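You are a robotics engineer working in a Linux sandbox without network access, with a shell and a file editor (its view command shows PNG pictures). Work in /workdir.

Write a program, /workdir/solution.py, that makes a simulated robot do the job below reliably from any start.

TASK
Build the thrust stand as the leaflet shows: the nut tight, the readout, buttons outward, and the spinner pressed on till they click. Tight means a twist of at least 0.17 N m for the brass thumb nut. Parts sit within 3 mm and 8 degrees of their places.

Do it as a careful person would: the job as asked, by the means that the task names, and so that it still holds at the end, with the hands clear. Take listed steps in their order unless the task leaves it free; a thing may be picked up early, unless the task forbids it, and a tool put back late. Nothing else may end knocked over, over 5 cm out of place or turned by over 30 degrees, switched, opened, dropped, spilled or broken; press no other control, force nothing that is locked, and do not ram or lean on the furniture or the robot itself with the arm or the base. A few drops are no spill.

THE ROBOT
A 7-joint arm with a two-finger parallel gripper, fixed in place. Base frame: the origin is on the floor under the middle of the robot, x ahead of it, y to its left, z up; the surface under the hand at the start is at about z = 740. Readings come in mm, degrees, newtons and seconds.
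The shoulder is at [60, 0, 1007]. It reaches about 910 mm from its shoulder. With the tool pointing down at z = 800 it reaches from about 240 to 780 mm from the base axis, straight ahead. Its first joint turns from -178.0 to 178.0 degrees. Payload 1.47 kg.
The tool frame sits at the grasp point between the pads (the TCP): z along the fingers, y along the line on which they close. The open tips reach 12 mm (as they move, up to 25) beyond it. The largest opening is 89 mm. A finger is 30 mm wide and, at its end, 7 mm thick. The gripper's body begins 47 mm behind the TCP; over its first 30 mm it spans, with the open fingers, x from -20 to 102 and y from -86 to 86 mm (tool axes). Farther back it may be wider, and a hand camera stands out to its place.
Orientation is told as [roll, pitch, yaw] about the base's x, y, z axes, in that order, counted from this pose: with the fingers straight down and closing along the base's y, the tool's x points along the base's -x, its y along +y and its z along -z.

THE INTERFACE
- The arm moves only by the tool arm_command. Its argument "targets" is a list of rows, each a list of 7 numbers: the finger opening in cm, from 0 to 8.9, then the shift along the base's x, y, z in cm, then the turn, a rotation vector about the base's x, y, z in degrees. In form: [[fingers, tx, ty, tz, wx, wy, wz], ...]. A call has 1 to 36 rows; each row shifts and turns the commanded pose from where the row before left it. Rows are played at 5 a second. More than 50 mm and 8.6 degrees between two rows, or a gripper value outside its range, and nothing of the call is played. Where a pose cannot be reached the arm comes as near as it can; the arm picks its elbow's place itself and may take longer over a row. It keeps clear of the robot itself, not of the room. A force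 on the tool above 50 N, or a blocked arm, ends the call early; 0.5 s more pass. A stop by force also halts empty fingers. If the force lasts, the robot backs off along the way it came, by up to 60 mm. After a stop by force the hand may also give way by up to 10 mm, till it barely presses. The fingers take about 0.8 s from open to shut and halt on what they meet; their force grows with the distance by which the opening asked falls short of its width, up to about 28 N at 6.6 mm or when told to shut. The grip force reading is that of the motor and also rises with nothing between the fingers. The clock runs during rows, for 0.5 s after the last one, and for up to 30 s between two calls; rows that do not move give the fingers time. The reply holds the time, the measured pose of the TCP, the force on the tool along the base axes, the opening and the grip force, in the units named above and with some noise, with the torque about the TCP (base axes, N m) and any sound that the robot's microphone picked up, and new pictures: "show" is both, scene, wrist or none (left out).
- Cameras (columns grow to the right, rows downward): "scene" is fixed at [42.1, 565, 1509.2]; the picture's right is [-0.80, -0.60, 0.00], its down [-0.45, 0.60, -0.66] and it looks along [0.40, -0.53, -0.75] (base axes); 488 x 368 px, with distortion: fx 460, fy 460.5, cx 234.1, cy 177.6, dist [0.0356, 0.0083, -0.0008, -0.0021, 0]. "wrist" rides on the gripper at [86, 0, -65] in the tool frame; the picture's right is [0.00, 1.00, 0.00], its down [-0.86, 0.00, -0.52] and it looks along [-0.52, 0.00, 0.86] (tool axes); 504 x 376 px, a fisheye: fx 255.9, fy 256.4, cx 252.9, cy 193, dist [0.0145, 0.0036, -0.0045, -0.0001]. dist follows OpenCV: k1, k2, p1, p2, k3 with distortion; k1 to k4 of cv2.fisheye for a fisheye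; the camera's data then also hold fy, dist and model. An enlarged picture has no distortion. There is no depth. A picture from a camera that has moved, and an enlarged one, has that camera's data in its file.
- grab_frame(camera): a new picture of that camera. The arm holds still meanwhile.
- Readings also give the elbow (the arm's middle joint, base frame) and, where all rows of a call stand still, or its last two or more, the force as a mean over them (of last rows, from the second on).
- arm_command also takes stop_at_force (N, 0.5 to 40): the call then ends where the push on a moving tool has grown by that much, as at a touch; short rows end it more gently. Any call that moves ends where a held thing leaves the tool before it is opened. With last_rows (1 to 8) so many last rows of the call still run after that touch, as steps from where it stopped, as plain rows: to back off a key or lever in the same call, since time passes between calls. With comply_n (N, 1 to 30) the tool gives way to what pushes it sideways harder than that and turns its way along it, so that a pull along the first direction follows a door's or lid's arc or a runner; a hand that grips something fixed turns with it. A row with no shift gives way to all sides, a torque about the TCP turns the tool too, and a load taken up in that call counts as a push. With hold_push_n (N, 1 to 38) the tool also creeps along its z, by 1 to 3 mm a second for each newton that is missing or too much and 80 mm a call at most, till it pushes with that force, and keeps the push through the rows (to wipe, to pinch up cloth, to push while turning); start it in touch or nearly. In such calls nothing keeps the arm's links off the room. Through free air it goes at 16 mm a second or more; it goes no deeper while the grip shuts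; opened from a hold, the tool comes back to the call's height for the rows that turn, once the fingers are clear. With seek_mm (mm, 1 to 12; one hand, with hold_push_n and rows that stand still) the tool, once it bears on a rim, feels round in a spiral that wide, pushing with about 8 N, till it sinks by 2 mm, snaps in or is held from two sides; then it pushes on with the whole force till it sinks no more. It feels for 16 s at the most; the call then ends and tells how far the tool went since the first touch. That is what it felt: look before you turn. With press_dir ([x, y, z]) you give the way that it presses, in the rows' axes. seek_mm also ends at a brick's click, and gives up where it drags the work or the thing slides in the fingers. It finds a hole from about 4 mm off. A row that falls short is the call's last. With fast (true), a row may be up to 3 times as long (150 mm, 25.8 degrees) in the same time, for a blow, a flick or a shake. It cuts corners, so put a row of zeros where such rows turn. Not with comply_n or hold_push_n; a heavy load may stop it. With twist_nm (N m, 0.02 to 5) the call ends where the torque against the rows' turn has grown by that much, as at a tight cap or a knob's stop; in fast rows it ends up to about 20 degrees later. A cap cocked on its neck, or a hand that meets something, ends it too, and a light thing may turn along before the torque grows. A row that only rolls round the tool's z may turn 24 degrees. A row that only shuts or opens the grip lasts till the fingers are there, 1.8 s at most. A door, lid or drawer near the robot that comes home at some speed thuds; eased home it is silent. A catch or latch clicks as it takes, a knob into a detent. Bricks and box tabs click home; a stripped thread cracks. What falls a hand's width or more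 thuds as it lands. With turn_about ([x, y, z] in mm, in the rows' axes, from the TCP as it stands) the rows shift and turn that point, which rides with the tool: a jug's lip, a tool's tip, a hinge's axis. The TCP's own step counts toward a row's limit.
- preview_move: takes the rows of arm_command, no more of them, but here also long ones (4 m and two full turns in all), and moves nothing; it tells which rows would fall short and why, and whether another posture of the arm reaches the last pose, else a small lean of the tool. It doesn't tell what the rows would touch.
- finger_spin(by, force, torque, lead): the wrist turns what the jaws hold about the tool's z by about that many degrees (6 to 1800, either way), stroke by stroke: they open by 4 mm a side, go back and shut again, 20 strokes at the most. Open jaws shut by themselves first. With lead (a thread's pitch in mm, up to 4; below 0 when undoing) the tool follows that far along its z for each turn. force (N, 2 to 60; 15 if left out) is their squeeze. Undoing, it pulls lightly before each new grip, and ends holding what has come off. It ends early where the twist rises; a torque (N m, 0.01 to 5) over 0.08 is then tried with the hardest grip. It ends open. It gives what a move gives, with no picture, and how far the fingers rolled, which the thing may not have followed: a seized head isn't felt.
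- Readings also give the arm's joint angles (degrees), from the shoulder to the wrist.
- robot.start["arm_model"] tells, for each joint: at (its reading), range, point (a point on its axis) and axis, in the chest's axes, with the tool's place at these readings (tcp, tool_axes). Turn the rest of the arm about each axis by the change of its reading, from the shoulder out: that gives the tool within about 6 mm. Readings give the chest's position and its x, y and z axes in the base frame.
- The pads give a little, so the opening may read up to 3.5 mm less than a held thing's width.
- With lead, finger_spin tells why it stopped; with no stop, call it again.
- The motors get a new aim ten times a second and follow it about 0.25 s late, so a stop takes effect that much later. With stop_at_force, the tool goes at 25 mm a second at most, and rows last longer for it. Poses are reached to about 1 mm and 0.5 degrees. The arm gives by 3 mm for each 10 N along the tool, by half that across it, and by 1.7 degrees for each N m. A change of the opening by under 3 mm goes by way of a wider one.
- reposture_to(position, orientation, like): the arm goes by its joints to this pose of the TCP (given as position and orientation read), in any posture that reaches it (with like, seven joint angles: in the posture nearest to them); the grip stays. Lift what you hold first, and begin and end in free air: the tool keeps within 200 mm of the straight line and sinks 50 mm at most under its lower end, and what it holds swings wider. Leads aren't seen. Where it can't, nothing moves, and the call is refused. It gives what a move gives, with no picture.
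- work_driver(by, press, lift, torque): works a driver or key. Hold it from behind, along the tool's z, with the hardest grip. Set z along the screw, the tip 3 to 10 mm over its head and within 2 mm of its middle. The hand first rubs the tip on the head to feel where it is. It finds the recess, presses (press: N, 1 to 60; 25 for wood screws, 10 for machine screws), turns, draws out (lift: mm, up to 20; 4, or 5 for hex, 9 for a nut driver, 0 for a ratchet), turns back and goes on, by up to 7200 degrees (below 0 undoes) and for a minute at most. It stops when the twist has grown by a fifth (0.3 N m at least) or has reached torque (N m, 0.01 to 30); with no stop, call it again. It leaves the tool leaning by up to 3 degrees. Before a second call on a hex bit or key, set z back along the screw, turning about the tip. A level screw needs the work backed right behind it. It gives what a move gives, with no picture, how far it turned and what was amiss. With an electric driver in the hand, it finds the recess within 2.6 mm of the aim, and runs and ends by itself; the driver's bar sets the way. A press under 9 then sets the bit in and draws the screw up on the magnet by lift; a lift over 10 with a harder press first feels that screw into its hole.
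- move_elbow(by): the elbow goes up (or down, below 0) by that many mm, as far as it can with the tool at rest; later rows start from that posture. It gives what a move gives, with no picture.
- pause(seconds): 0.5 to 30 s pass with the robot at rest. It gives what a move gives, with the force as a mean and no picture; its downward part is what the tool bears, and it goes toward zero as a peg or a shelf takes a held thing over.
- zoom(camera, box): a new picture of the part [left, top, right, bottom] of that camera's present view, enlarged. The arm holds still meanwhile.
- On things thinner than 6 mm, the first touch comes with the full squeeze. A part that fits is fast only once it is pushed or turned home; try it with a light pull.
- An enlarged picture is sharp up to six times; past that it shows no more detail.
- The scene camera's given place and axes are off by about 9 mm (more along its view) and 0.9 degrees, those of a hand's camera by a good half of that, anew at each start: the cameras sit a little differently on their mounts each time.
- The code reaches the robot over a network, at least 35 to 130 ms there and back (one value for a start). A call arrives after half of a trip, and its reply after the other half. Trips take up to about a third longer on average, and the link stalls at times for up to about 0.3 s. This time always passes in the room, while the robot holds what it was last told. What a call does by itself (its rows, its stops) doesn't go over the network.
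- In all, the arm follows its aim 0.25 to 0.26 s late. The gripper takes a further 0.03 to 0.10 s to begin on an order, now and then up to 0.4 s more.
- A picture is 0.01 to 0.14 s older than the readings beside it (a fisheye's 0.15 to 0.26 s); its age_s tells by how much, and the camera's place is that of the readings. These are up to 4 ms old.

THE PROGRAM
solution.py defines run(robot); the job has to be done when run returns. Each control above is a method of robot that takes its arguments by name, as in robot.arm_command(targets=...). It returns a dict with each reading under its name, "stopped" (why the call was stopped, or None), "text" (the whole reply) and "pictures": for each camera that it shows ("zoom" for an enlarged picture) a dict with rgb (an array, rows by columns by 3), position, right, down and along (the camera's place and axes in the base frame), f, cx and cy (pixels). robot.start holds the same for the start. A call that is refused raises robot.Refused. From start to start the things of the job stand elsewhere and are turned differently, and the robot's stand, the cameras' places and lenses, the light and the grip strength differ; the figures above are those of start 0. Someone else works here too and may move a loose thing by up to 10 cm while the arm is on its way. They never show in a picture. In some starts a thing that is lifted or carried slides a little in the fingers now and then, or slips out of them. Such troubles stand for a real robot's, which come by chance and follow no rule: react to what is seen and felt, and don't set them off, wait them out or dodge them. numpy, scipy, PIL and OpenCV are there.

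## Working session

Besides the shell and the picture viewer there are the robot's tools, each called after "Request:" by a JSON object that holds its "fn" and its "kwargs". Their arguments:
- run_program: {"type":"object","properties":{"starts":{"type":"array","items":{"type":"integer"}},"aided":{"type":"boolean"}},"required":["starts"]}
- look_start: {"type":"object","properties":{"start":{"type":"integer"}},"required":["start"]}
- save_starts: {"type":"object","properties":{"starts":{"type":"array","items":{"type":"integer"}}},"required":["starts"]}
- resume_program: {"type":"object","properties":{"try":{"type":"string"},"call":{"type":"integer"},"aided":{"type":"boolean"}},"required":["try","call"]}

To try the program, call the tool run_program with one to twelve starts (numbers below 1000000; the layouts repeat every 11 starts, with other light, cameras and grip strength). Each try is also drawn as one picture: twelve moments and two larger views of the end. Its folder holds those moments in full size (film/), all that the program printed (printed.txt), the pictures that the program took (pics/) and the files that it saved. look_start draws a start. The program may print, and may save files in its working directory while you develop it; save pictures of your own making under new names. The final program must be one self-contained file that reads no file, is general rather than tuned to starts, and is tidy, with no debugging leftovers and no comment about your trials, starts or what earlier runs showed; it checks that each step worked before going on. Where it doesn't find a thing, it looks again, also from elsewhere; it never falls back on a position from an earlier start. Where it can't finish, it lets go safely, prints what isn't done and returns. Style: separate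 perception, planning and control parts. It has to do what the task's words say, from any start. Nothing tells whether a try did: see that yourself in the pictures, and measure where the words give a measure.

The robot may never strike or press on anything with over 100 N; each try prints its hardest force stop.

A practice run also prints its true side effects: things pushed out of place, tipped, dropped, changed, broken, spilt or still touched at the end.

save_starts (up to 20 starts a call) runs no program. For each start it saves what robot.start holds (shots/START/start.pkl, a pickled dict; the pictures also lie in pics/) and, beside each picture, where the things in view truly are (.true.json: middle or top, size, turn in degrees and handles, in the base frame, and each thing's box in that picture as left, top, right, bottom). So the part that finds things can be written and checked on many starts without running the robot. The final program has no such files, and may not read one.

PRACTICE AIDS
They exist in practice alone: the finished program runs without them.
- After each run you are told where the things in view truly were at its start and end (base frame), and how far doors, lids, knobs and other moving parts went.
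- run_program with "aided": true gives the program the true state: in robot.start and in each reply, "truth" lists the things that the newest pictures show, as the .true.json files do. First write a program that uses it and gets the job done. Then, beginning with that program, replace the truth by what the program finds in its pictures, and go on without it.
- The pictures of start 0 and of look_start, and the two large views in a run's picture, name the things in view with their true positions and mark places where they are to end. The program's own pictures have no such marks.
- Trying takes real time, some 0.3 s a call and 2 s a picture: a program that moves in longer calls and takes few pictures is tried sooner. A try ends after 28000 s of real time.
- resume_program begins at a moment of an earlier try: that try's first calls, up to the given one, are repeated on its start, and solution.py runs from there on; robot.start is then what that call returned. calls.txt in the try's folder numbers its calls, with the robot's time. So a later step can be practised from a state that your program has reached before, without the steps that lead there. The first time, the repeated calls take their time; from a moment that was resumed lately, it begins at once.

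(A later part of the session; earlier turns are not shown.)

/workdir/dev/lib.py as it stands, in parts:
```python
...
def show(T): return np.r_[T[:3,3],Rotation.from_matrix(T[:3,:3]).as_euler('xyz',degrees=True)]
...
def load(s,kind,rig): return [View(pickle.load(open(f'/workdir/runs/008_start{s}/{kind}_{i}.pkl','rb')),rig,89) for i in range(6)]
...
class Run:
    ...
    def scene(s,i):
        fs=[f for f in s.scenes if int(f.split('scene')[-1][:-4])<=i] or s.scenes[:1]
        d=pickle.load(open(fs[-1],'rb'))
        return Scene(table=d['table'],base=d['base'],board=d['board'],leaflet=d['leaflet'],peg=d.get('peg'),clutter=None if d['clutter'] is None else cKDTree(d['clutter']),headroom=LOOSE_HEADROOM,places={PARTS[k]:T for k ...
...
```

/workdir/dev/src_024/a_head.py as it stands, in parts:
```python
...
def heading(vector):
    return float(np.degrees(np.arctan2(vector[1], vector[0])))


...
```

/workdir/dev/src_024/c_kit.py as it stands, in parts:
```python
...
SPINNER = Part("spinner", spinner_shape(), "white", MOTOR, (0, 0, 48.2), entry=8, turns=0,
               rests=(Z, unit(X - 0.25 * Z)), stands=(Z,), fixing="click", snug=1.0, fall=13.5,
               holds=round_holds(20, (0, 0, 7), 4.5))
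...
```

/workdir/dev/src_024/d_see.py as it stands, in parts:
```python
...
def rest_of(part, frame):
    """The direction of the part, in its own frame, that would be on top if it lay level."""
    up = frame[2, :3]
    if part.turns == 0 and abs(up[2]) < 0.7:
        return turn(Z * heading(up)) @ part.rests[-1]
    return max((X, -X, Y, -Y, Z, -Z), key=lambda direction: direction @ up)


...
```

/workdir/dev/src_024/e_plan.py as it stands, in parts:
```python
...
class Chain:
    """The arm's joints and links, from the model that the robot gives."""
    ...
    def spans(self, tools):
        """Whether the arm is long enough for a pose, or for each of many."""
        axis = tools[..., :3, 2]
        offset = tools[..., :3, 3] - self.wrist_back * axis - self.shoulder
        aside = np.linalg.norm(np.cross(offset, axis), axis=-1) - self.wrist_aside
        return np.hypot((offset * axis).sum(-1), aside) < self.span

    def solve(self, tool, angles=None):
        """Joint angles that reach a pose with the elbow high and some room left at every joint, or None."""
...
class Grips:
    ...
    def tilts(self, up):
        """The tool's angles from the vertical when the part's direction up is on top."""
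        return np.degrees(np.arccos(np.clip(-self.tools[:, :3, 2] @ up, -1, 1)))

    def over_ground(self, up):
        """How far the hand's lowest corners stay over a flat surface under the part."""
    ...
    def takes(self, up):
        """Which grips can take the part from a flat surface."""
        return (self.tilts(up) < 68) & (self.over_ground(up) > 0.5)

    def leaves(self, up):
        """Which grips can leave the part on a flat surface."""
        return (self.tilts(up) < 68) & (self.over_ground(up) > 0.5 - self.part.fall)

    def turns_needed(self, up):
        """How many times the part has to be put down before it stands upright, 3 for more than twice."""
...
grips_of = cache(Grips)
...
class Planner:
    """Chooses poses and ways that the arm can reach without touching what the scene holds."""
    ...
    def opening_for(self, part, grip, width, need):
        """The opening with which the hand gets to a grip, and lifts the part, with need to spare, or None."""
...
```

```bash
cd /workdir && sed -n 420,431p src/e_plan.py && sed -n 1,330p src/f_act.py
```

```text
        twist = wrapped(heading(frame[:3, 0]) - heading(seat[:3, 0]))
        options = []
        for blade, flip in product((1, -1), (0, 180)):
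            end = seat @ pose(turn(Z * flip) @ TOOL_DOWN, (blade * BLADE_GRIP, 0, tip_reach(BLADE_WIDTH) - 2))
            angles = np.linspace(twist, 0, 2 + int(abs(twist) / 10))
            tools = [turned_about(end, seat[:3, 3], turn(Z * angle)) for angle in angles]
            yaws = [self.chain.yaw_of(tool) for tool in (near, tools[0], tools[-1])]
            if abs(yaws[2] - yaws[1]) < 100 and self.clearance(tools, BLADE_WIDTH + 10, PROPELLER, least=2) >= 2:
                options.append((-abs(yaws[1] - yaws[0]), tools))
        return ranked(options)[0][1] if options else None


# ======================================================================================================
# Control
# ======================================================================================================

class Trouble(Exception):
    """A step did not go as planned."""


class Arm:
    """Moves the tool by poses, in the base frame as the wrist camera gives it."""
    ROWS_IN_CALL = 36

    def __init__(self, robot):
        self.robot, self.reading, self.chain, self.rig = robot, robot.start, Chain(robot.start), Rig()
        self.biases, self.sounds = [], []
        self._note_bias(robot.start["pictures"]["wrist"])
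        self.aim, self.grip = self.tool, min(self.opening, MAX_OPENING)

    def _read_tool(self):
        rotation = Rotation.from_euler("xyz", self.reading["orientation"], degrees=True).as_matrix()
        return pose(rotation @ TOOL_DOWN, self.reading["position"])

    def _note_bias(self, picture):
        seen, read = given_tool(picture), self._read_tool()
        self.biases.append(np.r_[seen[:3, 3] - read[:3, 3], turn_of(seen[:3, :3] @ read[:3, :3].T)])

    @property
    def tool(self):
        bias, read = np.median(self.biases, 0), self._read_tool()
        return pose(turn(bias[3:]) @ read[:3, :3], read[:3, 3] + bias[:3])

    @property
    def opening(self):
        return self.reading["gripper_width"]

    @property
    def angles(self):
        return np.array(self.reading["joint angles"])

    @property
    def is_holding(self):
        return self.grip == 0 and self.opening > 5

    def _note(self, reply):
        self.reading = reply
        if reply.get("heard"):
            self.sounds.append(str(reply["heard"]))
        if reply["stopped"]:
            self.aim = self.tool
        return reply["stopped"]

    def _play(self, poses, **options):
        """Goes through poses, one for each row; gives the reason if that was stopped."""
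        for first in range(0, len(poses), self.ROWS_IN_CALL):
            rows = []
            for target in poses[first:first + self.ROWS_IN_CALL]:
                shift, rotation = target[:3, 3] - self.aim[:3, 3], target[:3, :3] @ self.aim[:3, :3].T
                rows.append(np.round(np.r_[self.grip / 10, shift / 10, turn_of(rotation)], 5).tolist())
                self.aim = target
            stopped = self._note(self.robot.arm_command(targets=rows, **options))
            if stopped:
                return stopped
        return None

    def _eased(self, start, goal, step, last_joint):
        length, degrees = self.chain.effort(start, goal, last_joint)
        if length + degrees < 2:
            return []
        count = int(np.ceil(max(length / step, degrees / 7.5))) + 2
        speeds = np.minimum(3, np.minimum(np.arange(count) + 1, count - np.arange(count)))
        return self.chain.way(start, goal, np.cumsum(speeds) / speeds.sum(), last_joint)

    def travel(self, corners, step=45.0, opening=None):
        """Goes through free air by corners and comes to rest; the opening changes after the second leg."""
        legs = [self._eased(start, goal, step, joint) for start, goal, joint
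                in zip([self.aim] + corners, corners, [self.angles[6]] * 3 + [0.0] * len(corners))]
        legs[-1] += [corners[-1]] * 2
        for index, leg in enumerate(legs):
            self.grip = opening if index > 1 and opening is not None else self.grip
            held = self.opening if self.is_holding and opening is None else None
            if stopped := self._play(leg):
                raise Trouble(stopped)
            if held and abs(self.opening - held) > 2.5:
                raise Trouble("it has slipped in the fingers")
        missed = np.linalg.norm((self.tool - self.aim)[:3, 3])
        self._correct_aim()
        if missed > 15:
            raise Trouble("the arm did not get there")

    def _correct_aim(self):
        """Learns by how much the robot's own aim differs from this one; small differences are mostly friction."""
        tool = self.tool
        shift, rotation = (tool - self.aim)[:3, 3], turn_of(tool[:3, :3] @ self.aim[:3, :3].T)
        share = 1.0 if np.linalg.norm(shift) > 4 or np.linalg.norm(rotation) > 2 else 0.35
        self.aim = pose(turn(share * rotation) @ self.aim[:3, :3], self.aim[:3, 3] + share * shift)

    def feel(self, goal, force, step=2.0):
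        """Goes slowly toward goal till the tool meets a force; tells whether it met one."""
        count = max(1, int(np.ceil(self.chain.effort(self.aim, goal, self.angles[6])[0] / step)))
        stopped = self._play(self.chain.way(self.aim, goal, np.arange(1, count + 1) / count, self.angles[6]),
                             stop_at_force=force)
        if stopped and "force" not in stopped:
            raise Trouble(stopped)
        return bool(stopped)

    def push(self, force, rows=8):
        """Presses straight down with a force, giving way to all sides, then eases off."""
        for newtons, count in ((force, rows), (1, 4)):
            self._play([self.aim] * count, hold_push_n=newtons, press_dir=[0, 0, -1], comply_n=1.5)
        self.aim = self.tool

        """Opens the fingers to a width, or shuts them with their full force at 0."""
        self.grip = float(opening)
        self._play([self.aim] * 2)

    def spin(self, degrees, lead, torque):
        """Screws what is between the fingers; tells whether the twist rose to torque."""
        stopped = self._note(self.robot.finger_spin(by=degrees, force=15, torque=torque, lead=lead))
        self.aim, self.grip = self.tool, self.opening
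        return bool(stopped) and "twist" in stopped

    def raise_elbow(self):
        """Brings the elbow back up if the arm has let it sink."""
        angles = self.chain.solve(self.tool)
        sunk = 0 if angles is None else self.chain.forward(angles)[1][3, 2] - self.reading["elbow"][2]
        if sunk > 15:
            with suppress(self.robot.Refused):
                self._note(self.robot.move_elbow(by=float(sunk + 10)))

    def reposture(self, goal):
        """Goes by the joints to a pose in wide free air, in the posture that the plans count on."""
        angles = self.chain.solve(goal)
        orientation = Rotation.from_matrix(goal[:3, :3] @ TOOL_DOWN).as_euler("xyz", degrees=True)
        with suppress(self.robot.Refused):
            self._note(self.robot.reposture_to(position=goal[:3, 3].tolist(), orientation=orientation.tolist(),
                                               like=angles.tolist()))
            self.aim = self.tool

    def picture(self, point, radius):
        """An enlarged wrist picture of what lies within radius of a point."""
        lens = self.robot.start["pictures"]["wrist"]
        height, width = lens["rgb"].shape[:2]
        local = apply(inverse(self.tool @ CAMERA_IN_TOOL @ self.rig.correction), point)
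        middle = (lens["cx"], lens["cy"]) + lens["f"] * np.radians(angle_between(local, Z)) * unit(local[:2])
        half = int(np.clip(lens["f"] * np.arctan(radius / np.linalg.norm(local)), 42, height / 2 - 1))
        left, top = (int(np.clip(at - half, 0, size - 2 * half)) for at, size in zip(middle, (width, height)))
        picture = self.robot.zoom(camera="wrist", box=[left, top, left + 2 * half, top + 2 * half])["pictures"]["zoom"]
        self._note_bias(picture)
        return View(picture, self.rig, self.opening)


class Eyes:
    """Takes the pictures that keep the scene up to date."""
    WIDE = 420.0
    CLOSE = 195.0
    CREDIBLE = 0.33

    def __init__(self, arm, scene, planner):
        self.arm, self.scene, self.planner = arm, scene, planner
        self.close_views, self.last_seen, self.is_oriented = {}, {}, False

    def go(self, goal, opening=None, load=None):
        """Takes the hand to a pose by a clear way."""
        if not load and abs(self.arm.angles[2]) > 60:
            self.stand_clear()
        width = load.width if load else opening
        corners = self.planner.route(self.arm.tool, goal, width, load, self.arm.angles[6])
        if corners is None:
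            raise Trouble("there is no clear way")
        self.arm.travel(corners, 30.0 if load else 45.0, opening)
        self.arm.raise_elbow()

    def stand_clear(self):
        """Lifts the empty hand over the whole stand, and sets the arm's posture right if it has drifted."""
        arm, chain = self.arm, self.arm.chain
        with suppress(Trouble):
            arm.travel([self.planner.raised(arm.tool, arm.opening, None, STAND_HEADROOM - self.scene.headroom)], 30)
        if chain.solve(arm.tool) is None or abs(arm.angles[2]) > 40:
            azimuth = chain.azimuth(arm.tool[:3, 3])
            spot = chain.shoulder * (1, 1, 0) + 400 * facing(azimuth) + Z * (self.scene.table + 360)
            with suppress(Trouble):
                arm.travel([pose(arm.tool[:3, :3], spot)], 30)
            arm.reposture(pose(turn(Z * (azimuth - 180)) @ TOOL_DOWN, spot))

    def look(self, point, radius, distance, wish, part=None):
        """A view of a point from the free viewpoint that suits wish(sight, roll, pitch) best, or None."""
        start = self.arm.tool
        yaw = self.arm.chain.yaw_of(start, self.arm.angles[6])

        def cost(tool, roll, pitch):
            swing = abs(self.arm.chain.azimuth(point) - roll - yaw)
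            return wish(tool[:3, :3] @ SIGHT, roll, pitch) + 0.3 * swing + 0.1 * np.linalg.norm((tool - start)[:3, 3])

        for tool in islice(self.planner.viewpoints(point, distance, cost, part), 4):
            with suppress(Trouble):
                self.go(tool, MAX_OPENING)
                return self.arm.picture(point, radius)
        return None

    def overlook(self, points, slant=0.0):
        """Wide views from above onto points."""
        def wish(sight, *_):
            return 3 * abs(angle_between(sight, -Z) - slant)

        self.stand_clear()
        return [view for point in points if (view := self.look(point, 240, self.WIDE, wish))]

    def whole_table(self, offset=0):
        rows = ((-90 - offset, range(360 + offset, -400 - offset, -180)), (130 + offset, range(-360, 400, 180)))
        return apply(self.scene.base, [(x, y, 0) for y, xs in rows for x in xs])

    def survey(self):
        """Finds the base, the board, the leaflet and the parts, and corrects the camera's mount on the way."""
        scene, views = self.scene, []
        scene.places, scene.base, scene.headroom = {}, None, UNKNOWN_HEADROOM
        for azimuth in (15, -25, 55, 0, 35, -60):
            views += self.overlook([self.arm.chain.shoulder * (1, 1, 0) + 500 * facing(azimuth) + scene.table * Z])
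            scene.base = find_base(views, scene.table)
            if scene.base is not None:
                break
        else:
            raise LookupError("the base is not to be found")
        views += self.overlook(self.whole_table())
        near = nearest_views(views, scene.base[:3, 3], 6)
        scene.base = refine(BASE, scene.base, near, (12, 9, 7, 5, 4), LEVEL)
        if quality(BASE, scene.base, near, blur=3) < 0.75 * self.CREDIBLE:
            raise Trouble("what was taken for the base does not look like it")
        scene.leaflet = find_leaflet(views, scene.base)
        headroom = LOOSE_HEADROOM if scene.leaflet is not None else UNKNOWN_HEADROOM / 2
        scene.headroom = STAND_HEADROOM if scene.fitted else headroom
        self.calibrate()
        for part in scene.fitted:
            self.place(part, scene.seats(part)[0])
        scene.headroom = headroom
        if scene.leaflet is not None:
            scene.leaflet = settle_flat(LEAFLET, scene.leaflet, scene.table, views, ())[1]
        scene.board = find_board(views, scene.base)
        scene.clutter = find_clutter(views, scene.table, scene.things())
        self.take_stock(views)
        self.is_oriented = True

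    def calibrate(self):
        scene = self.scene
        stances = [(90, 25), (90, -12), (180, 0), (270, -12), (270, 25), (330, 0)]
        if self.arm.angles[6] > 0:
            stances = [(360 - roll, pitch) for roll, pitch in stances]
        views = [self.look(apply(scene.base, 20 * Z), 105, 230,
                           lambda _, roll, pitch: 2 * abs(roll - stance[0]) + 6 * abs(pitch - stance[1]))
                 for stance in stances]
        views = [view for view in views if view]
        scene.base = calibrate(self.arm.rig, scene.base, views)
        scene.table = scene.base[2, 3] - BOARD_THICKNESS
        if quality(BASE, scene.base, views) < self.CREDIBLE:
            self.arm.rig.correction, scene.table = pose(), TABLE_HEIGHT
            raise Trouble("the base does not look as it should")

    def take_stock(self, views, skip=None):
        """Looks in wide views for the loose parts that are unknown or no longer where they were."""
        scene = self.scene
        floor = Floor(views, scene.table + 23, [thing for thing in scene.things() if thing[0] is LEAFLET])
        for part in sorted(set(STEPS) - {skip}, key=lambda part: (part.colour not in COLOURS, -part.shape.radius)):
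            if part in scene.places:
                near = nearest_views(views, scene.middle(part), 3, scene.things(part))
                if (part in scene.fitted or len(near) < 2
                        or quality(part.shape, scene.places[part], near, scene.things(part), 2.0) > 0.3):
                    continue
            merit, frame = sight_part(part, floor, scene)
            if merit > 0.25:
                self.place(part, frame)
        return floor

    def place(self, part, frame, views=()):
        """Notes a part's pose; a round part that lies is counted as lying with its x on top."""
        if part.turns == 0 and abs(frame[2, 2]) < 0.9:
            frame = frame @ pose(turn(Z * heading(frame[2, :3])))
        self.scene.places[part], self.close_views[part] = frame, list(views)

    def lose(self, part, point):
        self.scene.places.pop(part, None)
        self.last_seen[part] = point

    def close_look(self, part, point, others):
        """A near view of a part from another side than the views others."""
        def wish(sight, *_):
            apart = [angle_between(sight, point - view.eye) for view in others]
            return 2 * abs(angle_between(sight, -Z) - 32) + 8 * sum(max(0.0, 48 - angle) for angle in apart)

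        return self.look(point, part.shape.radius + 24, self.CLOSE, wish, part)

    def inspect(self, part):
        """Measures a part from near; tells whether it is about where it was thought to be."""
        scene, views, point, score = self.scene, [], self.scene.middle(part), 0.0
        for count in (2, 3):
            for _ in range(count - len(views)):
                views += filter(None, [self.close_look(part, point, views)])
            if not views:
                break
            score, frame = polish(part, scene.places[part], views, scene.things(part))
            has_tipped = angle_between(frame[2, :3], scene.places[part][2, :3]) > 5
            if score < SURE or has_tipped or not self.close_views[part]:
                found = fit_part(part, point, 14, views, scene)
                score, frame = found if found[0] > score + 0.02 else (score, frame)
            if part not in scene.fitted:
                score, frame = right_way_round(part, (score, frame), views, scene)
            if score > SURE or score < 0.7 * self.CREDIBLE:
                break
        if score < self.CREDIBLE:
            self.lose(part, point)
            return False
        self.place(part, grounded(part, frame, views, scene), views)
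        return True

    def locate(self, part):
        """Measures a part; if it is not where it was, looks around there and then over the whole table."""
        scene = self.scene
        if part in scene.places and self.inspect(part):
            return
        searches = [(self.whole_table(), 10), (self.whole_table(80), 25)]
        if (last := self.last_seen.get(part)) is not None:
            around = [(*(last + 80 * facing(angle))[:2], scene.table) for angle in (45, 135, 225, 315)]
            searches.insert(0, (np.array(around), 0))
        for points, slant in searches:
            floor, tried = self.take_stock(self.overlook(points, slant), part), []
            for _ in range(3):
                merit, frame = sight_part(part, floor, scene, tried)
                if merit < 0.15:
                    break
                self.place(part, frame)
                tried.append(scene.middle(part))
```

```bash
cd /workdir && sed -n 330,655p src/f_act.py
```

```text
                tried.append(scene.middle(part))
                if self.inspect(part):
                    return
            if last is not None and scene.is_over_seat(part, last, 40):
                self.place(part, scene.seats(part)[0])
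                if self.inspect(part):
                    return
        raise LookupError(f"the {part.name} is not to be found")

    def confirm(self, part):
        """Checks from where the hand is that a part has not been moved, and sharpens its pose."""
        scene = self.scene
        view = self.arm.picture(scene.middle(part), part.shape.radius + 24)
        blockers, views = scene.things(part), self.close_views[part][-2:] + [view]
        if quality(part.shape, scene.places[part], [view], blockers, 1.0) < 0.8 * self.CREDIBLE:
            return False
        frame = polish(part, scene.places[part], views, blockers, (1.5, 1, 0.8))[1]
        self.place(part, grounded(part, frame, views, scene), views)
        return True

    def check_load(self, load):
        """Brings the pose of a held part up to date; tells whether it is still near enough to how it was taken."""
        if not self.arm.is_holding:
            raise Trouble("it has left the fingers")
        shape = load.part.shape
        view = self.arm.picture(apply(self.arm.tool @ load.frame, shape.middle), shape.radius + 14)
        expected = view.tool @ load.frame
        score, found = held_pose(load.part, expected, view)
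        is_near = score > 0.9 * self.CREDIBLE
        if not is_near:
            score, found = held_pose(load.part, expected, view, anywhere=True)
        if (is_near or score > 0.5) and np.abs(apply(found, shape.points) - apply(expected, shape.points)).max() > 1:
            load.frame = inverse(view.tool) @ found
        return is_near

    def check_base(self, load):
        """Follows small shifts of the base, where that can be seen past the held part."""
        scene = self.scene
        view = self.arm.picture(apply(scene.base, 20 * Z), 105)
        blockers = scene.things(load.part)[1:] + [(load.part.shape, view.tool @ load.frame)]
        if view.sees(apply(scene.base, BASE.points), blockers).mean() < 0.2:
            return
        base = refine(BASE, scene.base, [view], (2.5, 1.5, 1, 0.8), SLIDING, blockers=blockers)
        if quality(BASE, base, [view], blockers) < 0.8 * self.CREDIBLE:
            self.is_oriented = False
            raise Trouble("the base is no longer where it was")
        scene.base = base


class Builder:
    """Carries out the steps of the leaflet and checks each."""
    ROUNDS = 20
    REPEATS = 6
    PECKS = ((0, 0), (0.8, 0), (-0.8, 0), (0, 0.9), (0, -0.9), (1.8, 0.5), (-1.8, -0.5), (-1, 1.6), (1, -1.6))

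    def __init__(self, robot):
        self.arm, self.scene = Arm(robot), Scene()
        self.planner = Planner(self.arm.chain, self.scene)
        self.eyes = Eyes(self.arm, self.scene, self.planner)
        self.load, self.fast, self.failed_grips = None, set(), []

    def build(self):
        """Works on the first open step till none is left, starting from a new look after any trouble."""
        fitted, rounds = self.scene.fitted, Counter()
        while len(fitted) < len(STEPS):
            part = STEPS[len(fitted)]
            rounds[part] += 1
            if rounds[part] > self.ROUNDS:
                raise Trouble(f"the {part.name} would not go on")
            try:
                if not self.eyes.is_oriented:
                    self.eyes.survey()
                self.advance(part)
            except Trouble as trouble:
                print(f"{part.name}: {trouble}")
                rounds[part, str(trouble)] += 1
                if rounds[part, str(trouble)] > self.REPEATS:
                    raise
                self.free_hand()
                self.review()

    def sits_within(self, part, height, twist=6.0):
        """Whether a part, as last measured, is upright on its seat and at most a height over it."""
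        if not self.scene.is_over_seat(part, self.scene.middle(part), 15):
            return False
        return all(np.less(self.scene.misfit(part), (2.5, height, 6.0, twist)))

    def is_home(self, part):
        twist = 3.5 if part is PROPELLER else 6.0
        return self.sits_within(part, 2.4, twist) and (part in self.fast or not part.fixing)

    def advance(self, part):
        """Looks at a part and does the next thing that it needs."""
        self.eyes.locate(part)
        if self.is_home(part):
            self.accept(part)
        elif part is PROPELLER and self.sits_within(part, 2.4, 180):
            self.swing_propeller()
        elif part.fixing == "screw" and self.sits_within(part, part.snug + 2.5):
            self.tighten(part)
        elif part.fixing == "click" and self.sits_within(part, part.entry - 2):
            self.press_home(part)
        elif not self.fast.intersection(STEPS[STEPS.index(part) + 1:]):
            self.fast.discard(part)
            self.bring(part)

    def accept(self, part):
        """Counts a step as done, unless it has disturbed the part that it bears on."""
        self.scene.fitted.append(part)
        under = BEARS_ON.get(part)
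        if under and not (self.eyes.inspect(under) and self.is_home(under)):
            del self.scene.fitted[STEPS.index(under):]

    def review(self):
        """Opens the steps again whose parts are not fast and have been knocked off their seats."""
        fitted = self.scene.fitted
        while self.eyes.is_oriented and fitted and fitted[-1] not in self.fast:
            if self.eyes.inspect(fitted[-1]) and self.is_home(fitted[-1]):
                return
            fitted.pop()

    def bring(self, part):
        """Takes a part and fits it, gets it to where it can be taken better, or clears the room around it."""
        scene, planner = self.scene, self.planner
        for other in scene.neighbours(part):
            if not self.eyes.close_views[other]:
                self.eyes.inspect(other)
        if move := planner.next_move(part, self.failed_grips):
            return self.carry_out(part, move)
        if stroke := planner.rake_for(part, self.failed_grips):
            return self.rake(part, *stroke)
        for other in scene.neighbours(part):
            if self.eyes.inspect(other) and (move := planner.next_move(other, self.failed_grips, is_due=False)):
                return self.carry_out(other, move)
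        raise Trouble("there is no way to take it")

    def carry_out(self, part, move):
        self.failed_grips.append(self.scene.places[part] @ move.grip)
        self.pick(part, move)
        self.failed_grips.clear()
        return self.fit(move.goal) if move.fits else self.set_down(move.goal)

    def rake(self, part, start, end):
        """Pushes a hemmed-in part into the open."""
        arm, stroke = self.arm, (end - start)[:3, 3]
        self.failed_grips.append(start)
        self.reach_down(start, 0.0)
        arm.feel(shifted(arm.aim, stroke), 6, step=3)
        self.eyes.place(part, shifted(self.scene.places[part], 0.7 * (arm.tool - start)[:3, 3]))
        arm.travel([drawn_back(shifted(arm.aim, -2 * unit(stroke)), SHORT_STANDOFF)], 10)

    def reach_down(self, tool, opening):
        """Brings the empty fingers gently to a pose, or to just short of it where they touch."""
        self.eyes.go(drawn_back(tool, SHORT_STANDOFF), opening)
        if self.arm.feel(tool, 4, step=3):
            is_there = np.linalg.norm((self.arm.tool - tool)[:3, 3]) < 3
            self.arm.travel([drawn_back(self.arm.aim, 1.5 if is_there else SHORT_STANDOFF)], 10)
            if not is_there:
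                raise Trouble("the fingers met something on the way to it")

    def pick(self, part, move):
        arm, scene = self.arm, self.scene
        self.eyes.go(drawn_back(scene.places[part] @ move.grip, STANDOFF), move.opening)
        if not self.eyes.confirm(part):
            raise Trouble("it is no longer where it was")
        target = scene.places[part] @ move.grip
        touched = arm.feel(target, 4, step=4)
        if np.linalg.norm((arm.tool - target)[:3, 3]) > 3.5:
            arm.travel([drawn_back(target, STANDOFF)], 10)
            raise Trouble("the fingers met something on the way to it")
        if touched:
            arm.travel([drawn_back(arm.tool, 1 + tip_reach(move.width) - tip_reach(move.opening))], 3)
        arm.set_grip(0)
        if not -3.7 < arm.opening - move.width < 2.8:
            arm.set_grip(move.opening)
            arm.travel([drawn_back(target, STANDOFF)], 10)
            raise Trouble("the fingers did not close on it")
        slack = inverse(arm.tool) @ target
        slack = pose(turn(turn_of(slack[:3, :3]) * Y), slack[:3, 3] * (1, 0, 1))
        self.load = Load(part, slack @ inverse(move.grip), move.width)
        arm.travel([shifted(arm.aim, Z * LIFT)], 9)
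        if part is PROPELLER and scene.peg is None:
            scene.peg = scene.places[part]

    def holding(self, frame):
        """The tool's pose that gives the held part a pose."""
        return frame @ inverse(self.load.frame)

    def gap(self, frame):
        """How far the held part is over a pose."""
        if not self.arm.is_holding:
            raise Trouble("it has left the fingers")
        return (self.arm.tool @ self.load.frame - frame)[2, 3]

    def let_go(self, frame):
        """Opens the fingers, draws them back, and notes where the part has been left."""
        arm, load = self.arm, self.load
        arm.set_grip(min(load.width + 10, MAX_OPENING))
        self.load = None
        self.eyes.place(load.part, frame, self.eyes.close_views[load.part])
        arm.travel([drawn_back(arm.aim, STANDOFF)], 10)

    def set_down(self, goal):
        arm, load = self.arm, self.load
        self.eyes.go(self.holding(shifted(goal, Z * 30)), load=load)
        self.eyes.check_load(load)
        if self.planner.can_leave(load.part, goal, inverse(load.frame), load.width, 0.0):
            arm.travel([self.holding(shifted(goal, Z * 16))], 10)
        arm.feel(shifted(arm.aim, -Z * (self.gap(goal) + 2 * load.part.shape.radius)), 2.5)
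        self.let_go(goal)

    def fit(self, seat):
        """Puts the held part onto its pins, peg or stud, trying a little aside where it lands on a rim."""
        arm, load, part = self.arm, self.load, self.load.part
        self.eyes.go(self.holding(shifted(seat, Z * (part.entry + 20))), load=load)
        self.eyes.check_base(load)
        seat, across = self.scene.nearest_seat(part, seat), arm.tool[:3, 1]
        for ahead, aside in self.PECKS:
            aim = shifted(seat, ahead * np.cross(across, Z) + aside * across)
            rest = shifted(aim, Z * part.snug)
            is_near = self.eyes.check_load(load)
            if not is_near or not self.planner.can_leave(part, rest, inverse(load.frame), load.width, 0.0):
                raise Trouble("it has slid too far in the fingers")
            arm.travel([self.holding(shifted(aim, Z * (part.entry + 5)))], 8)
            if self.slide_on(rest):
                return self.click_and_leave(seat) if part is READOUT else self.let_go(seat)
            arm.travel([shifted(arm.aim, Z * (part.entry + 8 - self.gap(seat)))], 5)
        raise Trouble("it does not slide on")

    def slide_on(self, rest):
        """Lowers the held part toward rest, giving way to what guides it; tells whether it got there."""
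        part = self.load.part
        if not self.arm.feel(self.holding(shifted(rest, -Z * 7)), 4):
            raise Trouble("nothing is there to bear it")
        before = np.inf
        while 1.5 < self.gap(rest) < before - 2.5:
            before = self.gap(rest)
            self.arm.push(SLIDING_FORCE, 6 + int(before / 3))
        return self.gap(rest) < min(4.0, (part.entry - part.snug) / 2)

    def click_and_leave(self, seat):
        """Presses the held part home; it counts as fast if the last thing heard is its click."""
        part, heard = self.load.part, len(self.arm.sounds)
        self.arm.push(CLICK_FORCE, 10)
        self.let_go(seat)
        if any(word in sound for sound in self.arm.sounds[heard:][-1:] for word in ("snap", "click")):
            self.fast.add(part)

    def press_home(self, part):
        """Presses on the middle of a part with the shut fingertips, clear of its buttons."""
        arm = self.arm
        top = apply(self.scene.places[part], (0, 4 * (part is READOUT), part.shape.high[2]))
        yaw = heading(self.scene.base[:3, 0]) if part is READOUT else arm.chain.azimuth(top) - 180
        tool = pose(turn(Z * yaw) @ TOOL_DOWN, top + Z * tip_reach(0))
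        self.reach_down(shifted(tool, Z * 5), 0.0)
        if arm.feel(shifted(tool, -Z * 8), 3, step=1):
            arm.push(CLICK_FORCE + 6, 10)
            self.fast.add(part)
        arm.travel([shifted(arm.aim, Z * STANDOFF)], 10)

    def tighten(self, part):
        """Screws the nut down from where it sits on the stud till the twist is reached."""
        arm, hold = self.arm, part.holds[0]
        seat, above = self.scene.seats(part)[0], self.scene.misfit(part)[1]
        origin = seat[:3, 3] + Z * (above + hold.spot[2] - hold.depth + tip_reach(hold.width))
        self.reach_down(pose(turn(Z * (arm.chain.azimuth(origin) - 100)) @ TOOL_DOWN, origin), hold.width + 12)
        if any(arm.spin(1440, NUT_PITCH, NUT_TORQUE) for _ in range(3)):
            self.fast.add(part)
        arm.set_grip(hold.width + 14)
        arm.travel([shifted(arm.aim, Z * STANDOFF)], 10)

    def swing_propeller(self):
        """Turns the propeller on its shaft into line, with the fingers loosely astride one blade."""
        arm, tools = self.arm, self.planner.swing_for(self.arm.tool)
        if tools is None:
            raise Trouble("there is no way to turn it")
        self.reach_down(tools[0], BLADE_WIDTH + 10)
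        if any(arm.feel(tool, 4) for tool in tools[1:]):
            raise Trouble("it does not turn")
        arm.set_grip(BLADE_WIDTH)
        arm.set_grip(BLADE_WIDTH + 10)
        self.eyes.place(PROPELLER, self.scene.nearest_seat(PROPELLER, tools[-1]), self.eyes.close_views[PROPELLER])
        arm.travel([shifted(arm.aim, Z * STANDOFF)], 10)

    def free_hand(self):
        """Puts down what the hand holds, or notes where that must have fallen, and stands clear."""
        arm, scene, load = self.arm, self.scene, self.load
        if load and arm.is_holding:
            with suppress(Trouble):
                self.put_aside()
        if self.load:
            if arm.is_holding:
                with suppress(Trouble):
                    arm.feel(shifted(arm.aim, -Z * 250), 2.5, step=3)
            arm.set_grip(min(load.width + 10, MAX_OPENING))
            self.load, point = None, apply(arm.tool @ load.frame, load.part.shape.middle)
            self.eyes.lose(load.part, point)
            if scene.is_over_seat(load.part, point, 12):
                self.eyes.place(load.part, scene.nearest_seat(load.part, arm.tool @ load.frame))
        self.eyes.stand_clear()

    def put_aside(self):
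        """Sets the held part down on a free spot: standing if that can be done, else as it hangs."""
        arm, load, part = self.arm, self.load, self.load.part
        if arm.opening < load.width - 4:
            hang = apply(arm.tool @ load.frame, part.shape.points)[:, 2].max() - apply(arm.tool, Z * 18)[2]
            load.frame, load.width = inverse(arm.tool) @ shifted(arm.tool @ load.frame, -Z * hang), arm.opening
        spots = self.planner.free_spots(part, arm.tool[:3, 3])
        hanging = (arm.tool @ load.frame)[2, :3]
        for up in sorted(part.stands, key=lambda up: -up @ hanging) + [hanging]:
            goal = self.planner.stand_for(part, up, inverse(load.frame), load.width, spots, 0.0)
            if goal is not None:
                return self.set_down(goal)
        return None


def run(robot):
    builder = Builder(robot)
    try:
        builder.build()
    except (Trouble, LookupError, robot.Refused) as trouble:
        print(f"Stopped: {trouble}.")
    with suppress(Trouble, robot.Refused):
        builder.free_hand()
    missing = [part.name for part in STEPS if part not in builder.scene.fitted]
    print("Not done: " + ", ".join(missing) if missing else "The thrust stand is built.")
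```

```bash
cd /workdir && cat dev/lib.py && cat /tmp/b.py; cat dev/sub.py; cat dev/build.sh; cat dev/drops.py; cat dev/debug.py
```

```text
import sys,pickle,glob,json,time,warnings; warnings.simplefilter('ignore',UserWarning)
for f in sorted(glob.glob('/workdir/src/[a-d]*.py')): exec(open(f).read())
np.set_printoptions(precision=2,suppress=True,linewidth=150)
def show(T): return np.r_[T[:3,3],Rotation.from_matrix(T[:3,:3]).as_euler('xyz',degrees=True)]
def truth(s):
    th={}
    for c in ['scene','wrist']:
        for t in json.load(open(f'/workdir/shots/{s}/pics/000_{c}.true.json'))['things']: th[t['name'].split()[-1]]=t
    return th
def load(s,kind,rig): return [View(pickle.load(open(f'/workdir/runs/008_start{s}/{kind}_{i}.pkl','rb')),rig,89) for i in range(6)]
KEY={'readout':'module','load cell':'cell','thumb nut':'nut','motor post':'post','motor':'motor','propeller':'propeller','spinner':'cap'}
def overlay(view,items,size=None):
    im=view.rgb.astype(np.uint8).copy(); im=cv2.resize(im,None,fx=2,fy=2,interpolation=cv2.INTER_CUBIC)
    for shape,frame in items:
        pts,_=shape.outline(apply(inverse(frame),view.eye)); pts=apply(frame,pts); pts=pts[view.sees(pts)] if len(pts) else pts
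        for u in view.project(pts)[0]: cv2.circle(im,(int(round(2*u[0]+.5)),int(round(2*u[1]+.5))),2,(255,0,255),-1)
    return cv2.resize(im,(size,size),interpolation=cv2.INTER_AREA) if size else im
def sheet(ims,cols,name='/tmp/m.png'):
    ims=list(ims); ims+=[np.zeros_like(ims[0])]*(-len(ims)%cols)
    cv2.imwrite(name,np.vstack([np.hstack(ims[i:i+cols]) for i in range(0,len(ims),cols)])[:,:,::-1])
PARTS={p.name:p for p in STEPS}
class Run:
    def __init__(s,name):
        s.dir=f'/workdir/runs/{name}'; s.meta={i:(m,o) for i,m,o in pickle.load(open(s.dir+'/views.pkl','rb'))}
        s.scenes=sorted(glob.glob(s.dir+'/scene*.pkl'),key=lambda f:int(f.split('scene')[-1][:-4])); s.rig=Rig()
        if s.scenes: s.rig.correction=pickle.load(open(s.scenes[0],'rb'))['corr']
    def view(s,i):
        m,o=s.meta[i]; v=View(dict(m,rgb=cv2.imread(f'{s.dir}/v{i:03d}.png')[:,:,::-1]),s.rig,o); v.id=i; v.opening=o; return v
    def scene(s,i):
        fs=[f for f in s.scenes if int(f.split('scene')[-1][:-4])<=i] or s.scenes[:1]
        d=pickle.load(open(fs[-1],'rb'))
        return Scene(table=d['table'],base=d['base'],board=d['board'],leaflet=d['leaflet'],peg=d.get('peg'),clutter=None if d['clutter'] is None else cKDTree(d['clutter']),headroom=LOOSE_HEADROOM,places={PARTS[k]:T for k,T in d['places'].items()},fitted=[PARTS[k] for k in d['fitted']])
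    def held(s,i):
        n,T=pickle.load(open(f'{s.dir}/held{i:03d}.pkl','rb')); return PARTS[n],T
def crop(v,sh,T,size=500,m=1.25):
    c=v.project(apply(T,sh.middle))[0]; R=sh.radius*v.scale(apply(T,sh.middle))*m; k=size/(2*R)
    M=np.array([[k,0,size/2-k*c[0]],[0,k,size/2-k*c[1]]]); im=cv2.warpAffine(v.rgb.astype(np.uint8),M,(size,size),flags=cv2.INTER_CUBIC)
    im=(255*(im/255.)**0.7).astype(np.uint8)
    pts,_=sh.outline(apply(inverse(T),v.eye)); pts=apply(T,pts)
    for u in v.project(pts)[0]: cv2.circle(im,tuple(np.round(16*(M@np.r_[u,1])).astype(int)),22,(255,0,255),-1,cv2.LINE_AA,4)
    return im
exec(open('/workdir/dev/lib.py').read()); exec(open('/workdir/src/e_plan.py').read())
def rep(pl,part,due=True):
    t=time.time(); m=pl.next_move(part,[],due); T=pl.scene.places[part]
    if m: print(part.name,'FIT' if m.fits else 'DOWN',show(m.goal),m.width,m.opening,m.grip[:3,3],'tilts',round(angle_between((T@m.grip)[:3,2],-Z)),round(angle_between((m.goal@m.grip)[:3,2],-Z)),'%.0fs'%(time.time()-t))
    else:
        st=pl.rake_for(part,[]); print(part.name,'rake',st and (st[0][:3,3],unit((st[1]-st[0])[:3,3]),angle_between(st[0][:3,2],-Z)),'%.0fs'%(time.time()-t),[o.name for o in pl.scene.neighbours(part)])
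    return m
R=Run('022_start26'); sc=R.scene(537)
chain=Chain(pickle.load(open(f'/workdir/shots/4/start.pkl','rb'))); pl=Planner(chain,sc)
for k in range(3):
    m=rep(pl,NUT); sc.places[NUT]=shifted(m.goal,-Z*(apply(m.goal,NUT.shape.points)[:,2].min()-747.9))
T=sc.places[SPINNER]; print(show(T))
for p in STEPS[2:6]: sc.places[p]=sc.seats(p)[0]; sc.fitted.append(p)
sc.places[SPINNER]=shifted(T,(30,100,0))
for k in range(2):
    m=rep(pl,SPINNER); sc.places[SPINNER]=shifted(m.goal,-Z*(apply(m.goal,SPINNER.shape.points)[:,2].min()-747.9))
R=Run('022_start22'); chain=Chain(pickle.load(open(f'/workdir/shots/0/start.pkl','rb')))
for i in (327,349,452):
    sc=R.scene(i); pl=Planner(chain,sc); rep(pl,POST); rep(pl,MOTOR,False)
del sc.places[MOTOR]; rep(pl,POST)
def sub(path,pairs):
    s=open(path).read()
    for a,b in pairs:
        assert s.count(a)==1,(path,s.count(a),a)
        s=s.replace(a,b)
    open(path,'w').write(s)
def between(path,a,b,new):
    s=open(path).read(); assert s.count(a)==1,(s.count(a),a); i=s.index(a); j=s.index(b,i+1) if b else len(s)
    open(path,'w').write(s[:i]+new+s[j:])
#!/bin/sh
# build.sh [dev [extra.py ...]]
cd /workdir; cat src/[a-f]_*.py > solution.py
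if [ "$1" = dev ]; then shift; cat dev/debug.py "$@" >> solution.py; fi
python3 -m pyflakes solution.py 2>/dev/null; python3 -c "import ast;ast.parse(open('solution.py').read())"

# ---- dev only: lets go of parts on purpose, to exercise the recovery ----
_D={'rng':None,'count':{}}
_travel=Arm.travel
def _dropping(self,corners,step=45.0,opening=None):
    b=_S['b']
    if _D['rng'] is None: _D['rng']=np.random.default_rng(int(self.robot.start['pictures']['wrist']['rgb'].sum()))
    rng=_D['rng']
    if b.load and len(corners)>=3 and _D['count'].get(b.load.part,0)<1 and rng.random()<DROP_CHANCE.get(b.load.part.name,0):
        _D['count'][b.load.part]=1
        legs=[self._eased(s,g,step,j) for s,g,j in zip([self.aim]+corners,corners,[self.angles[6]]*3+[0.0]*len(corners))]
        rows=sum(legs,[]); k=int(min(len(rows)-1,len(legs[0])+len(legs[1])+rng.integers(2,12))); k=min(k,32); out=[]
        for i,t in enumerate(rows[:k+3]):
            g=0 if i<k else min(8.9,(b.load.width+14)/10)
            out.append(np.round(np.r_[g,(t[:3,3]-self.aim[:3,3])/10,turn_of(t[:3,:3]@self.aim[:3,:3].T)],5).tolist()); self.aim=t
        self._note(self.robot.arm_command(targets=out)); self.set_grip(0)
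        raise Trouble('TEST DROP')
    return _travel(self,corners,step,opening)
Arm.travel=_dropping
DROP_CHANCE={'readout':.5,'load cell':.5,'thumb nut':.7,'motor post':.7,'motor':.7,'propeller':.5,'spinner':.8}


# ---- dev only ----
import time as _time, pickle as _pickle, builtins as _bi, traceback as _tb
np.set_printoptions(precision=2,suppress=True,linewidth=200)
_T0=_time.time(); _S={'arm':None,'n':0,'depth':0}
import warnings; warnings.simplefilter('ignore',UserWarning)
def _show(T): return np.round(np.r_[T[:3,3],Rotation.from_matrix(T[:3,:3]).as_euler('xyz',degrees=True)],1)
def _log(*a):
    arm=_S['arm']
    with open('log.txt','a') as f: _bi.print(f"[{_time.time()-_T0:4.0f} {arm.reading['t'] if arm else 0:5.0f} #{_S['n']}]",*a,file=f)
def _wrap(owner,name,after=None,before=None):
    f=getattr(owner,name) if not isinstance(owner,dict) else owner[name]
    def g(*a,**k):
        if before: before(*a,**k)
        r=f(*a,**k)
        if after: after(r,*a,**k)
        return r
    if isinstance(owner,dict): owner[name]=g
    else: setattr(owner,name,g)
_G=globals()
def _init(r,self,robot): _S['arm']=self
_wrap(Arm,'__init__',_init)
def _note(r,self,reply):
    _S['n']+=1
    if reply.get('heard') or (r and 'changed by as much' not in r): _log('   note',(r or '')[:90],reply.get('heard'),reply['joint angles'],reply['gripper_width'],reply['position'])
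    if 'short' in reply['text']: _log('   SHORT',reply['text'][:300].replace('\n',' '))
_wrap(Arm,'_note',_note)
_S['views']=[]
def _vinit(r,self,picture,rig,opening):
    _S['n']+=1; self.id=_S['n']; _S['views'].append((self.id,{k:picture[k] for k in ('position','right','down','along','f','cx','cy')},opening))
    cv2.imwrite(f'v{self.id:03d}.png',picture['rgb'][:,:,::-1]); _pickle.dump(_S['views'],open('views.pkl','wb'))
_wrap(View,'__init__',_vinit)
def _ids(vs): return [v.id for v in vs]
def _dump(sc,rig):
    _pickle.dump(dict(corr=rig.correction,table=sc.table,base=sc.base,board=sc.board,leaflet=sc.leaflet,peg=sc.peg,places={p.name:T for p,T in sc.places.items()},fitted=[p.name for p in sc.fitted],clutter=None if sc.clutter is None else sc.clutter.data),open(f"scene{_S['n']:03d}.pkl",'wb'))
_wrap(_G,'calibrate',lambda r,rig,base,views:_log('calib',_show(r),_show(rig.correction),np.array([quality(BASE,r,[v]) for v in views]),_ids(views)))
_wrap(_G,'sight_part',lambda r,part,floor,*a,**k:_log(' sight',part.name,round(r[0],2),None if r[1] is None else _show(r[1]),_ids(floor.views)[0]))
_wrap(_G,'find_flat',lambda r,*a:_log(' flat',round(r[0],2),_show(r[1])))
def _insp0(self,part): _S['i0']=_S['n']; _S['T0']=self.scene.places[part]
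def _insp(r,self,part,*a):
    sc=self.scene
    if not r: _log('inspect',part.name,'FAILED',_show(_S['T0']),_S.get('q'),[v[0] for v in _S['views'] if v[0]>_S['i0']]); return _dump(sc,self.arm.rig)
    T=sc.places[part]; vs=self.close_views[part]
    _log('inspect',part.name,_show(T),np.array([quality(part.shape,T,[v],sc.things(part)) for v in vs]),_ids(vs),np.array(sc.misfit(part)) if sc.is_over_seat(part,sc.middle(part),15) else ''); _dump(sc,self.arm.rig)
_wrap(Eyes,'inspect',_insp,_insp0)
def _conf(r,self,part):
    sc=self.scene; T=sc.places[part]; _log(' confirm',r,_show(T),np.array([quality(part.shape,T,[v],sc.things(part)) for v in self.close_views[part]]) if r else _S.get('q'))
_wrap(Eyes,'confirm',_conf)
def _held(r,part,expected,view,anywhere=False):
    d=inverse(view.tool); a=apply(d@r[1],part.shape.middle)-apply(d@expected,part.shape.middle)
    _log(' held','ANY' if anywhere else '',view.id,round(r[0],2),round(quality(part.shape,expected,[view]),2),'shift',a,'turn',turn_of((d@r[1]@inverse(d@expected))[:3,:3]))
    _pickle.dump((part.name,expected),open(f'held{view.id:03d}.pkl','wb'))
_wrap(_G,'held_pose',_held)
def _move(m,self,part,failed,is_due=True):
    if m is None: return _log('move NONE')
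    a,b=self.scene.places[part]@m.grip,m.goal@m.grip
    _log('move',part.name,'FIT' if m.fits else f'DOWN {_show(m.goal)}',m.width,m.opening,'tilt',round(angle_between(a[:3,2],-Z)),round(angle_between(b[:3,2],-Z)),'at',np.round(m.grip[:3,3]))
_wrap(Planner,'next_move',_move)
def _state(tag):
    def f(r,self,*a,**k):
        arm=_S['arm']; b=_S.get('b'); extra=''
        if b and b.load and _S.get('rest') is not None: extra=f"off {(arm.tool@b.load.frame-_S['rest'])[:3,3]}"
        _log('  ',tag,r if tag!='push' else a,f"err {(arm.tool-arm.aim)[:3,3]}" if not r and tag=='feel' else '','F',arm.reading['wrist_force'],'w',arm.opening,extra)
    return f
for _n in ('feel','push','spin'): _wrap(Arm,_n,_state(_n))
_wrap(Arm,'set_grip',lambda r,self,o:o==0 and _log('   shut',self.opening,self.reading['grasp_force'],self.reading['wrist_force'],self.angles.round()))
def _binit(r,self,robot): _S['b']=self
_wrap(Builder,'__init__',_binit)
def _slide(self,rest,*a): _S['rest']=rest; _log('   start off',(self.arm.tool@self.load.frame-rest)[:3,3],self.arm.angles.round())
_wrap(Builder,'slide_on',None,_slide)
for _n in ('let_go','set_down'): _wrap(Builder,_n,None,lambda *a:_S.update(rest=None))
for _n in ('press_home','swing_propeller','rake','put_aside','accept'): _wrap(Builder,_n,None,lambda *a,n=_n:_log(n.upper(),*[p.name if hasattr(p,'name') else _show(p) for p in a[1:]]))
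_wrap(Eyes,'overlook',None,lambda self,p,*a:_log('overlook',len(p)))
_wrap(Arm,'reposture',lambda r,self,g:_log('REPOSTURE',self.angles),lambda self,g:_log('twisted',self.angles))
def _cb(self,load): _S['base0']=self.scene.base
_wrap(Eyes,'check_base',lambda r,self,load:_log(' base',_show(self.scene.base),(self.scene.base-_S['base0'])[:2,3],_S['q']),_cb)
_wrap(_G,'quality',lambda r,*a,**k:_S.update(q=round(r,2)))
def _trouble(self,*a): Exception.__init__(self,*a); _log('TROUBLE',*a,_tb.extract_stack()[-3].name,_tb.extract_stack()[-4].name)
Trouble.__init__=_trouble
```

```bash
cd /workdir && grep -n "spinner" runs/024_start22/log.txt | tail -40; cat > /tmp/c.py <<'E'
exec(open('/workdir/dev/lib.py').read()); exec(open('/workdir/src/e_plan.py').read())
R=Run('024_start22'); chain=Chain(pickle.load(open(f'/workdir/shots/0/start.pkl','rb')))
g=grips_of(SPINNER)
for i in (513,534,554):
    sc=R.scene(i); pl=Planner(chain,sc); T=sc.places[SPINNER]; up=T[2,:3]
    print(i,show(T),up,rest_of(SPINNER,T),g.turns_needed(rest_of(SPINNER,T)),g.turns_needed(up))
    ok=g.takes(up)&g.leaves(Z); print(ok.sum(),(ok&chain.spans(T@g.tools)).sum(),(g.takes(rest_of(SPINNER,T))&g.leaves(Z)).sum())
    for k in np.flatnonzero(ok):
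        tool=T@g.tools[k]
        print('  ',g.tilts(up)[k].round(),g.tilts(Z)[k].round(),g.over_ground(up)[k].round(1),g.over_ground(Z)[k].round(1),chain.solve(tool) is not None,[pl.opening_for(SPINNER,g.tools[k],20,n) for n in (5,2.5)],heading(tool[:3,2]))
E
OMP_NUM_THREADS=1 python3 /tmp/c.py
```

```text
171:[1505  1095 #507]  sight spinner 0.53 [ 574.4 -169.   743.1  -15.     1.2   -0.2] 497
172:[1520  1108 #513] inspect spinner [ 585.9 -162.5  752.4 -180.   -76.  -149. ] [0.72 0.56] [510, 513] 
173:[1521  1108 #513] move spinner DOWN [433.5 -98.5 760.4 180.  -76.  -14.8] 20 38.0 tilt 1 1 at [20. -0.  2.]
179:[1574  1154 #534] inspect spinner [434.6 -99.1 760.4 180.  -76.  -13.6] [0.69 0.64] [531, 534] 
180:[1581  1154 #534] move spinner DOWN [433.5 -98.5 760.4 180.  -76.  -14.8] 20 38.0 tilt 1 1 at [20. -0.  2.]
186:[1627  1196 #554] inspect spinner [433.7 -98.7 760.4 180.  -76.  -14. ] [0.61 0.61] [551, 554] 
187:[1637  1196 #554] move spinner DOWN [433.5 -98.5 760.4 180.  -76.  -14.8] 20 38.0 tilt 1 1 at [20. -0.  2.]
193:[1683  1238 #574] inspect spinner [ 434.   -99.2  760.4 -180.   -76.   -14.1] [0.67 0.63] [571, 574] 
194:[1690  1238 #574] move spinner DOWN [433.5 -98.5 760.4 180.  -76.  -14.8] 20 38.0 tilt 1 1 at [20. -0.  2.]
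200:[1734  1279 #594] inspect spinner [433.2 -98.5 760.4 180.  -76.  -14.5] [0.5  0.68] [591, 594] 
201:[1742  1279 #594] move spinner DOWN [433.5 -98.5 760.4 180.  -76.  -14.8] 20 38.0 tilt 1 1 at [20. -0.  2.]
207:[1784  1320 #614] inspect spinner [433.8 -99.2 760.4 180.  -76.  -13.7] [0.71 0.65] [611, 614] 
208:[1792  1320 #614] move spinner DOWN [433.5 -98.5 760.4 180.  -76.  -14.8] 20 38.0 tilt 1 1 at [20. -0.  2.]
214:[1838  1362 #634] inspect spinner [433.2 -98.5 760.4 180.  -76.  -13.7] [0.68 0.67] [631, 634] 
215:[1846  1362 #634] move spinner DOWN [433.5 -98.5 760.4 180.  -76.  -14.8] 20 38.0 tilt 1 1 at [20. -0.  2.]
221:[1891  1404 #654] inspect spinner [433.8 -98.6 759.4 180.  -74.6 -14.4] [0.77 0.72] [651, 654] 
222:[1897  1404 #654] move spinner DOWN [433.5 -98.5 760.4 180.  -76.  -14.8] 20 38.0 tilt 0 1 at [20. -0.  2.]
228:[1934  1444 #674] inspect spinner [433.4 -97.9 760.4 180.  -76.  -13.3] [0.66 0.61] [671, 674] 
229:[1941  1444 #674] move spinner DOWN [433.5 -98.5 760.4 180.  -76.  -14.8] 20 38.0 tilt 1 1 at [20. -0.  2.]
235:[1977  1486 #694] inspect spinner [433.1 -99.6 759.3 180.  -74.6 -13.7] [0.77 0.71] [691, 694] 
236:[1983  1486 #694] move spinner DOWN [433.5 -98.5 760.4 180.  -76.  -14.8] 20 38.0 tilt 0 1 at [20. -0.  2.]
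242:[2020  1526 #714] inspect spinner [434.7 -99.2 760.4 180.  -76.  -14.4] [0.65 0.64] [711, 714] 
243:[2027  1526 #714] move spinner DOWN [433.5 -98.5 760.4 180.  -76.  -14.8] 20 38.0 tilt 1 1 at [20. -0.  2.]
249:[2065  1567 #734] inspect spinner [ 433.5  -98.   760.4 -180.   -76.   -13.9] [0.67 0.57] [731, 734] 
250:[2073  1567 #734] move spinner DOWN [433.5 -98.5 760.4 180.  -76.  -14.8] 20 38.0 tilt 1 1 at [20. -0.  2.]
256:[2110  1608 #754] inspect spinner [433.6 -99.1 760.4 180.  -76.  -14.1] [0.7 0.6] [751, 754] 
257:[2117  1608 #754] move spinner DOWN [433.5 -98.5 760.4 180.  -76.  -14.8] 20 38.0 tilt 1 1 at [20. -0.  2.]
263:[2156  1650 #774] inspect spinner [433.6 -98.5 760.4 180.  -76.  -13.1] [0.58 0.6 ] [771, 774] 
264:[2164  1650 #774] move spinner DOWN [433.5 -98.5 760.4 180.  -76.  -14.8] 20 38.0 tilt 1 1 at [20. -0.  2.]
270:[2200  1691 #794] inspect spinner [ 433.9  -98.2  760.4 -180.   -76.   -15. ] [0.67 0.53] [791, 794] 
271:[2208  1691 #794] move spinner DOWN [433.5 -98.5 760.4 180.  -76.  -14.8] 20 38.0 tilt 1 1 at [20. -0.  2.]
277:[2246  1732 #814] inspect spinner [ 433.1  -98.8  760.4 -180.   -76.   -14. ] [0.7  0.64] [811, 814] 
278:[2253  1732 #814] move spinner DOWN [433.5 -98.5 760.4 180.  -76.  -14.8] 20 38.0 tilt 1 1 at [20. -0.  2.]
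284:[2291  1774 #834] inspect spinner [434.7 -98.2 759.3 180.  -75.1 -13.5] [0.77 0.73] [831, 834] 
285:[2298  1774 #834] move spinner DOWN [433.5 -98.5 760.4 180.  -76.  -14.8] 20 38.0 tilt 0 1 at [20. -0.  2.]
291:[2335  1815 #854] inspect spinner [ 433.6  -98.9  760.4 -180.   -76.   -13.7] [0.64 0.64] [851, 854] 
292:[2342  1815 #854] move spinner DOWN [433.5 -98.5 760.4 180.  -76.  -14.8] 20 38.0 tilt 1 1 at [20. -0.  2.]
298:[2383  1856 #874] inspect spinner [433.4 -98.9 760.4 180.  -76.  -14.1] [0.68 0.61] [871, 874] 
299:[2390  1856 #874] move spinner DOWN [433.5 -98.5 760.4 180.  -76.  -14.8] 20 38.0 tilt 1 1 at [20. -0.  2.]
305:[2422  1888 #887] TROUBLE the spinner would not go on run <module>
513 [ 585.87 -162.46  752.38 -180.    -75.96 -149.  ] [ 0.97  0.   -0.24] [ 0.97  0.   -0.24] 1 1
4 4 4
   67.0 38.0 0.9 -9.4 True [None, None] 31.004643006362127
   67.0 38.0 1.5 -8.2 True [None, None] 31.004643006362127
   67.0 38.0 4.5 -11.8 True [None, None] 31.004643006362127
   67.0 38.0 5.1 -10.6 True [None, None] 31.004643006362127
534 [434.59 -99.1  760.41 180.   -75.96 -13.64] [ 0.97  0.   -0.24] [ 0.97  0.   -0.24] 1 1
4 4 4
   67.0 38.0 0.9 -9.4 False [None, None] 166.3597810955705
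   67.0 38.0 1.5 -8.2 False [None, None] 166.3597810955705
   67.0 38.0 4.5 -11.8 False [None, None] 166.3597810955705
   67.0 38.0 5.1 -10.6 False [None, None] 166.3597810955705
554 [433.65 -98.67 760.41 180.   -75.96 -14.05] [ 0.97  0.   -0.24] [ 0.97  0.   -0.24] 1 1
4 4 4
   67.0 38.0 0.9 -9.4 False [None, None] 165.95402647820796
   67.0 38.0 1.5 -8.2 False [None, None] 165.95402647820796
   67.0 38.0 4.5 -11.8 False [None, None] 165.95402647820796
   67.0 38.0 5.1 -10.6 False [None, None] 165.95402647820796
```

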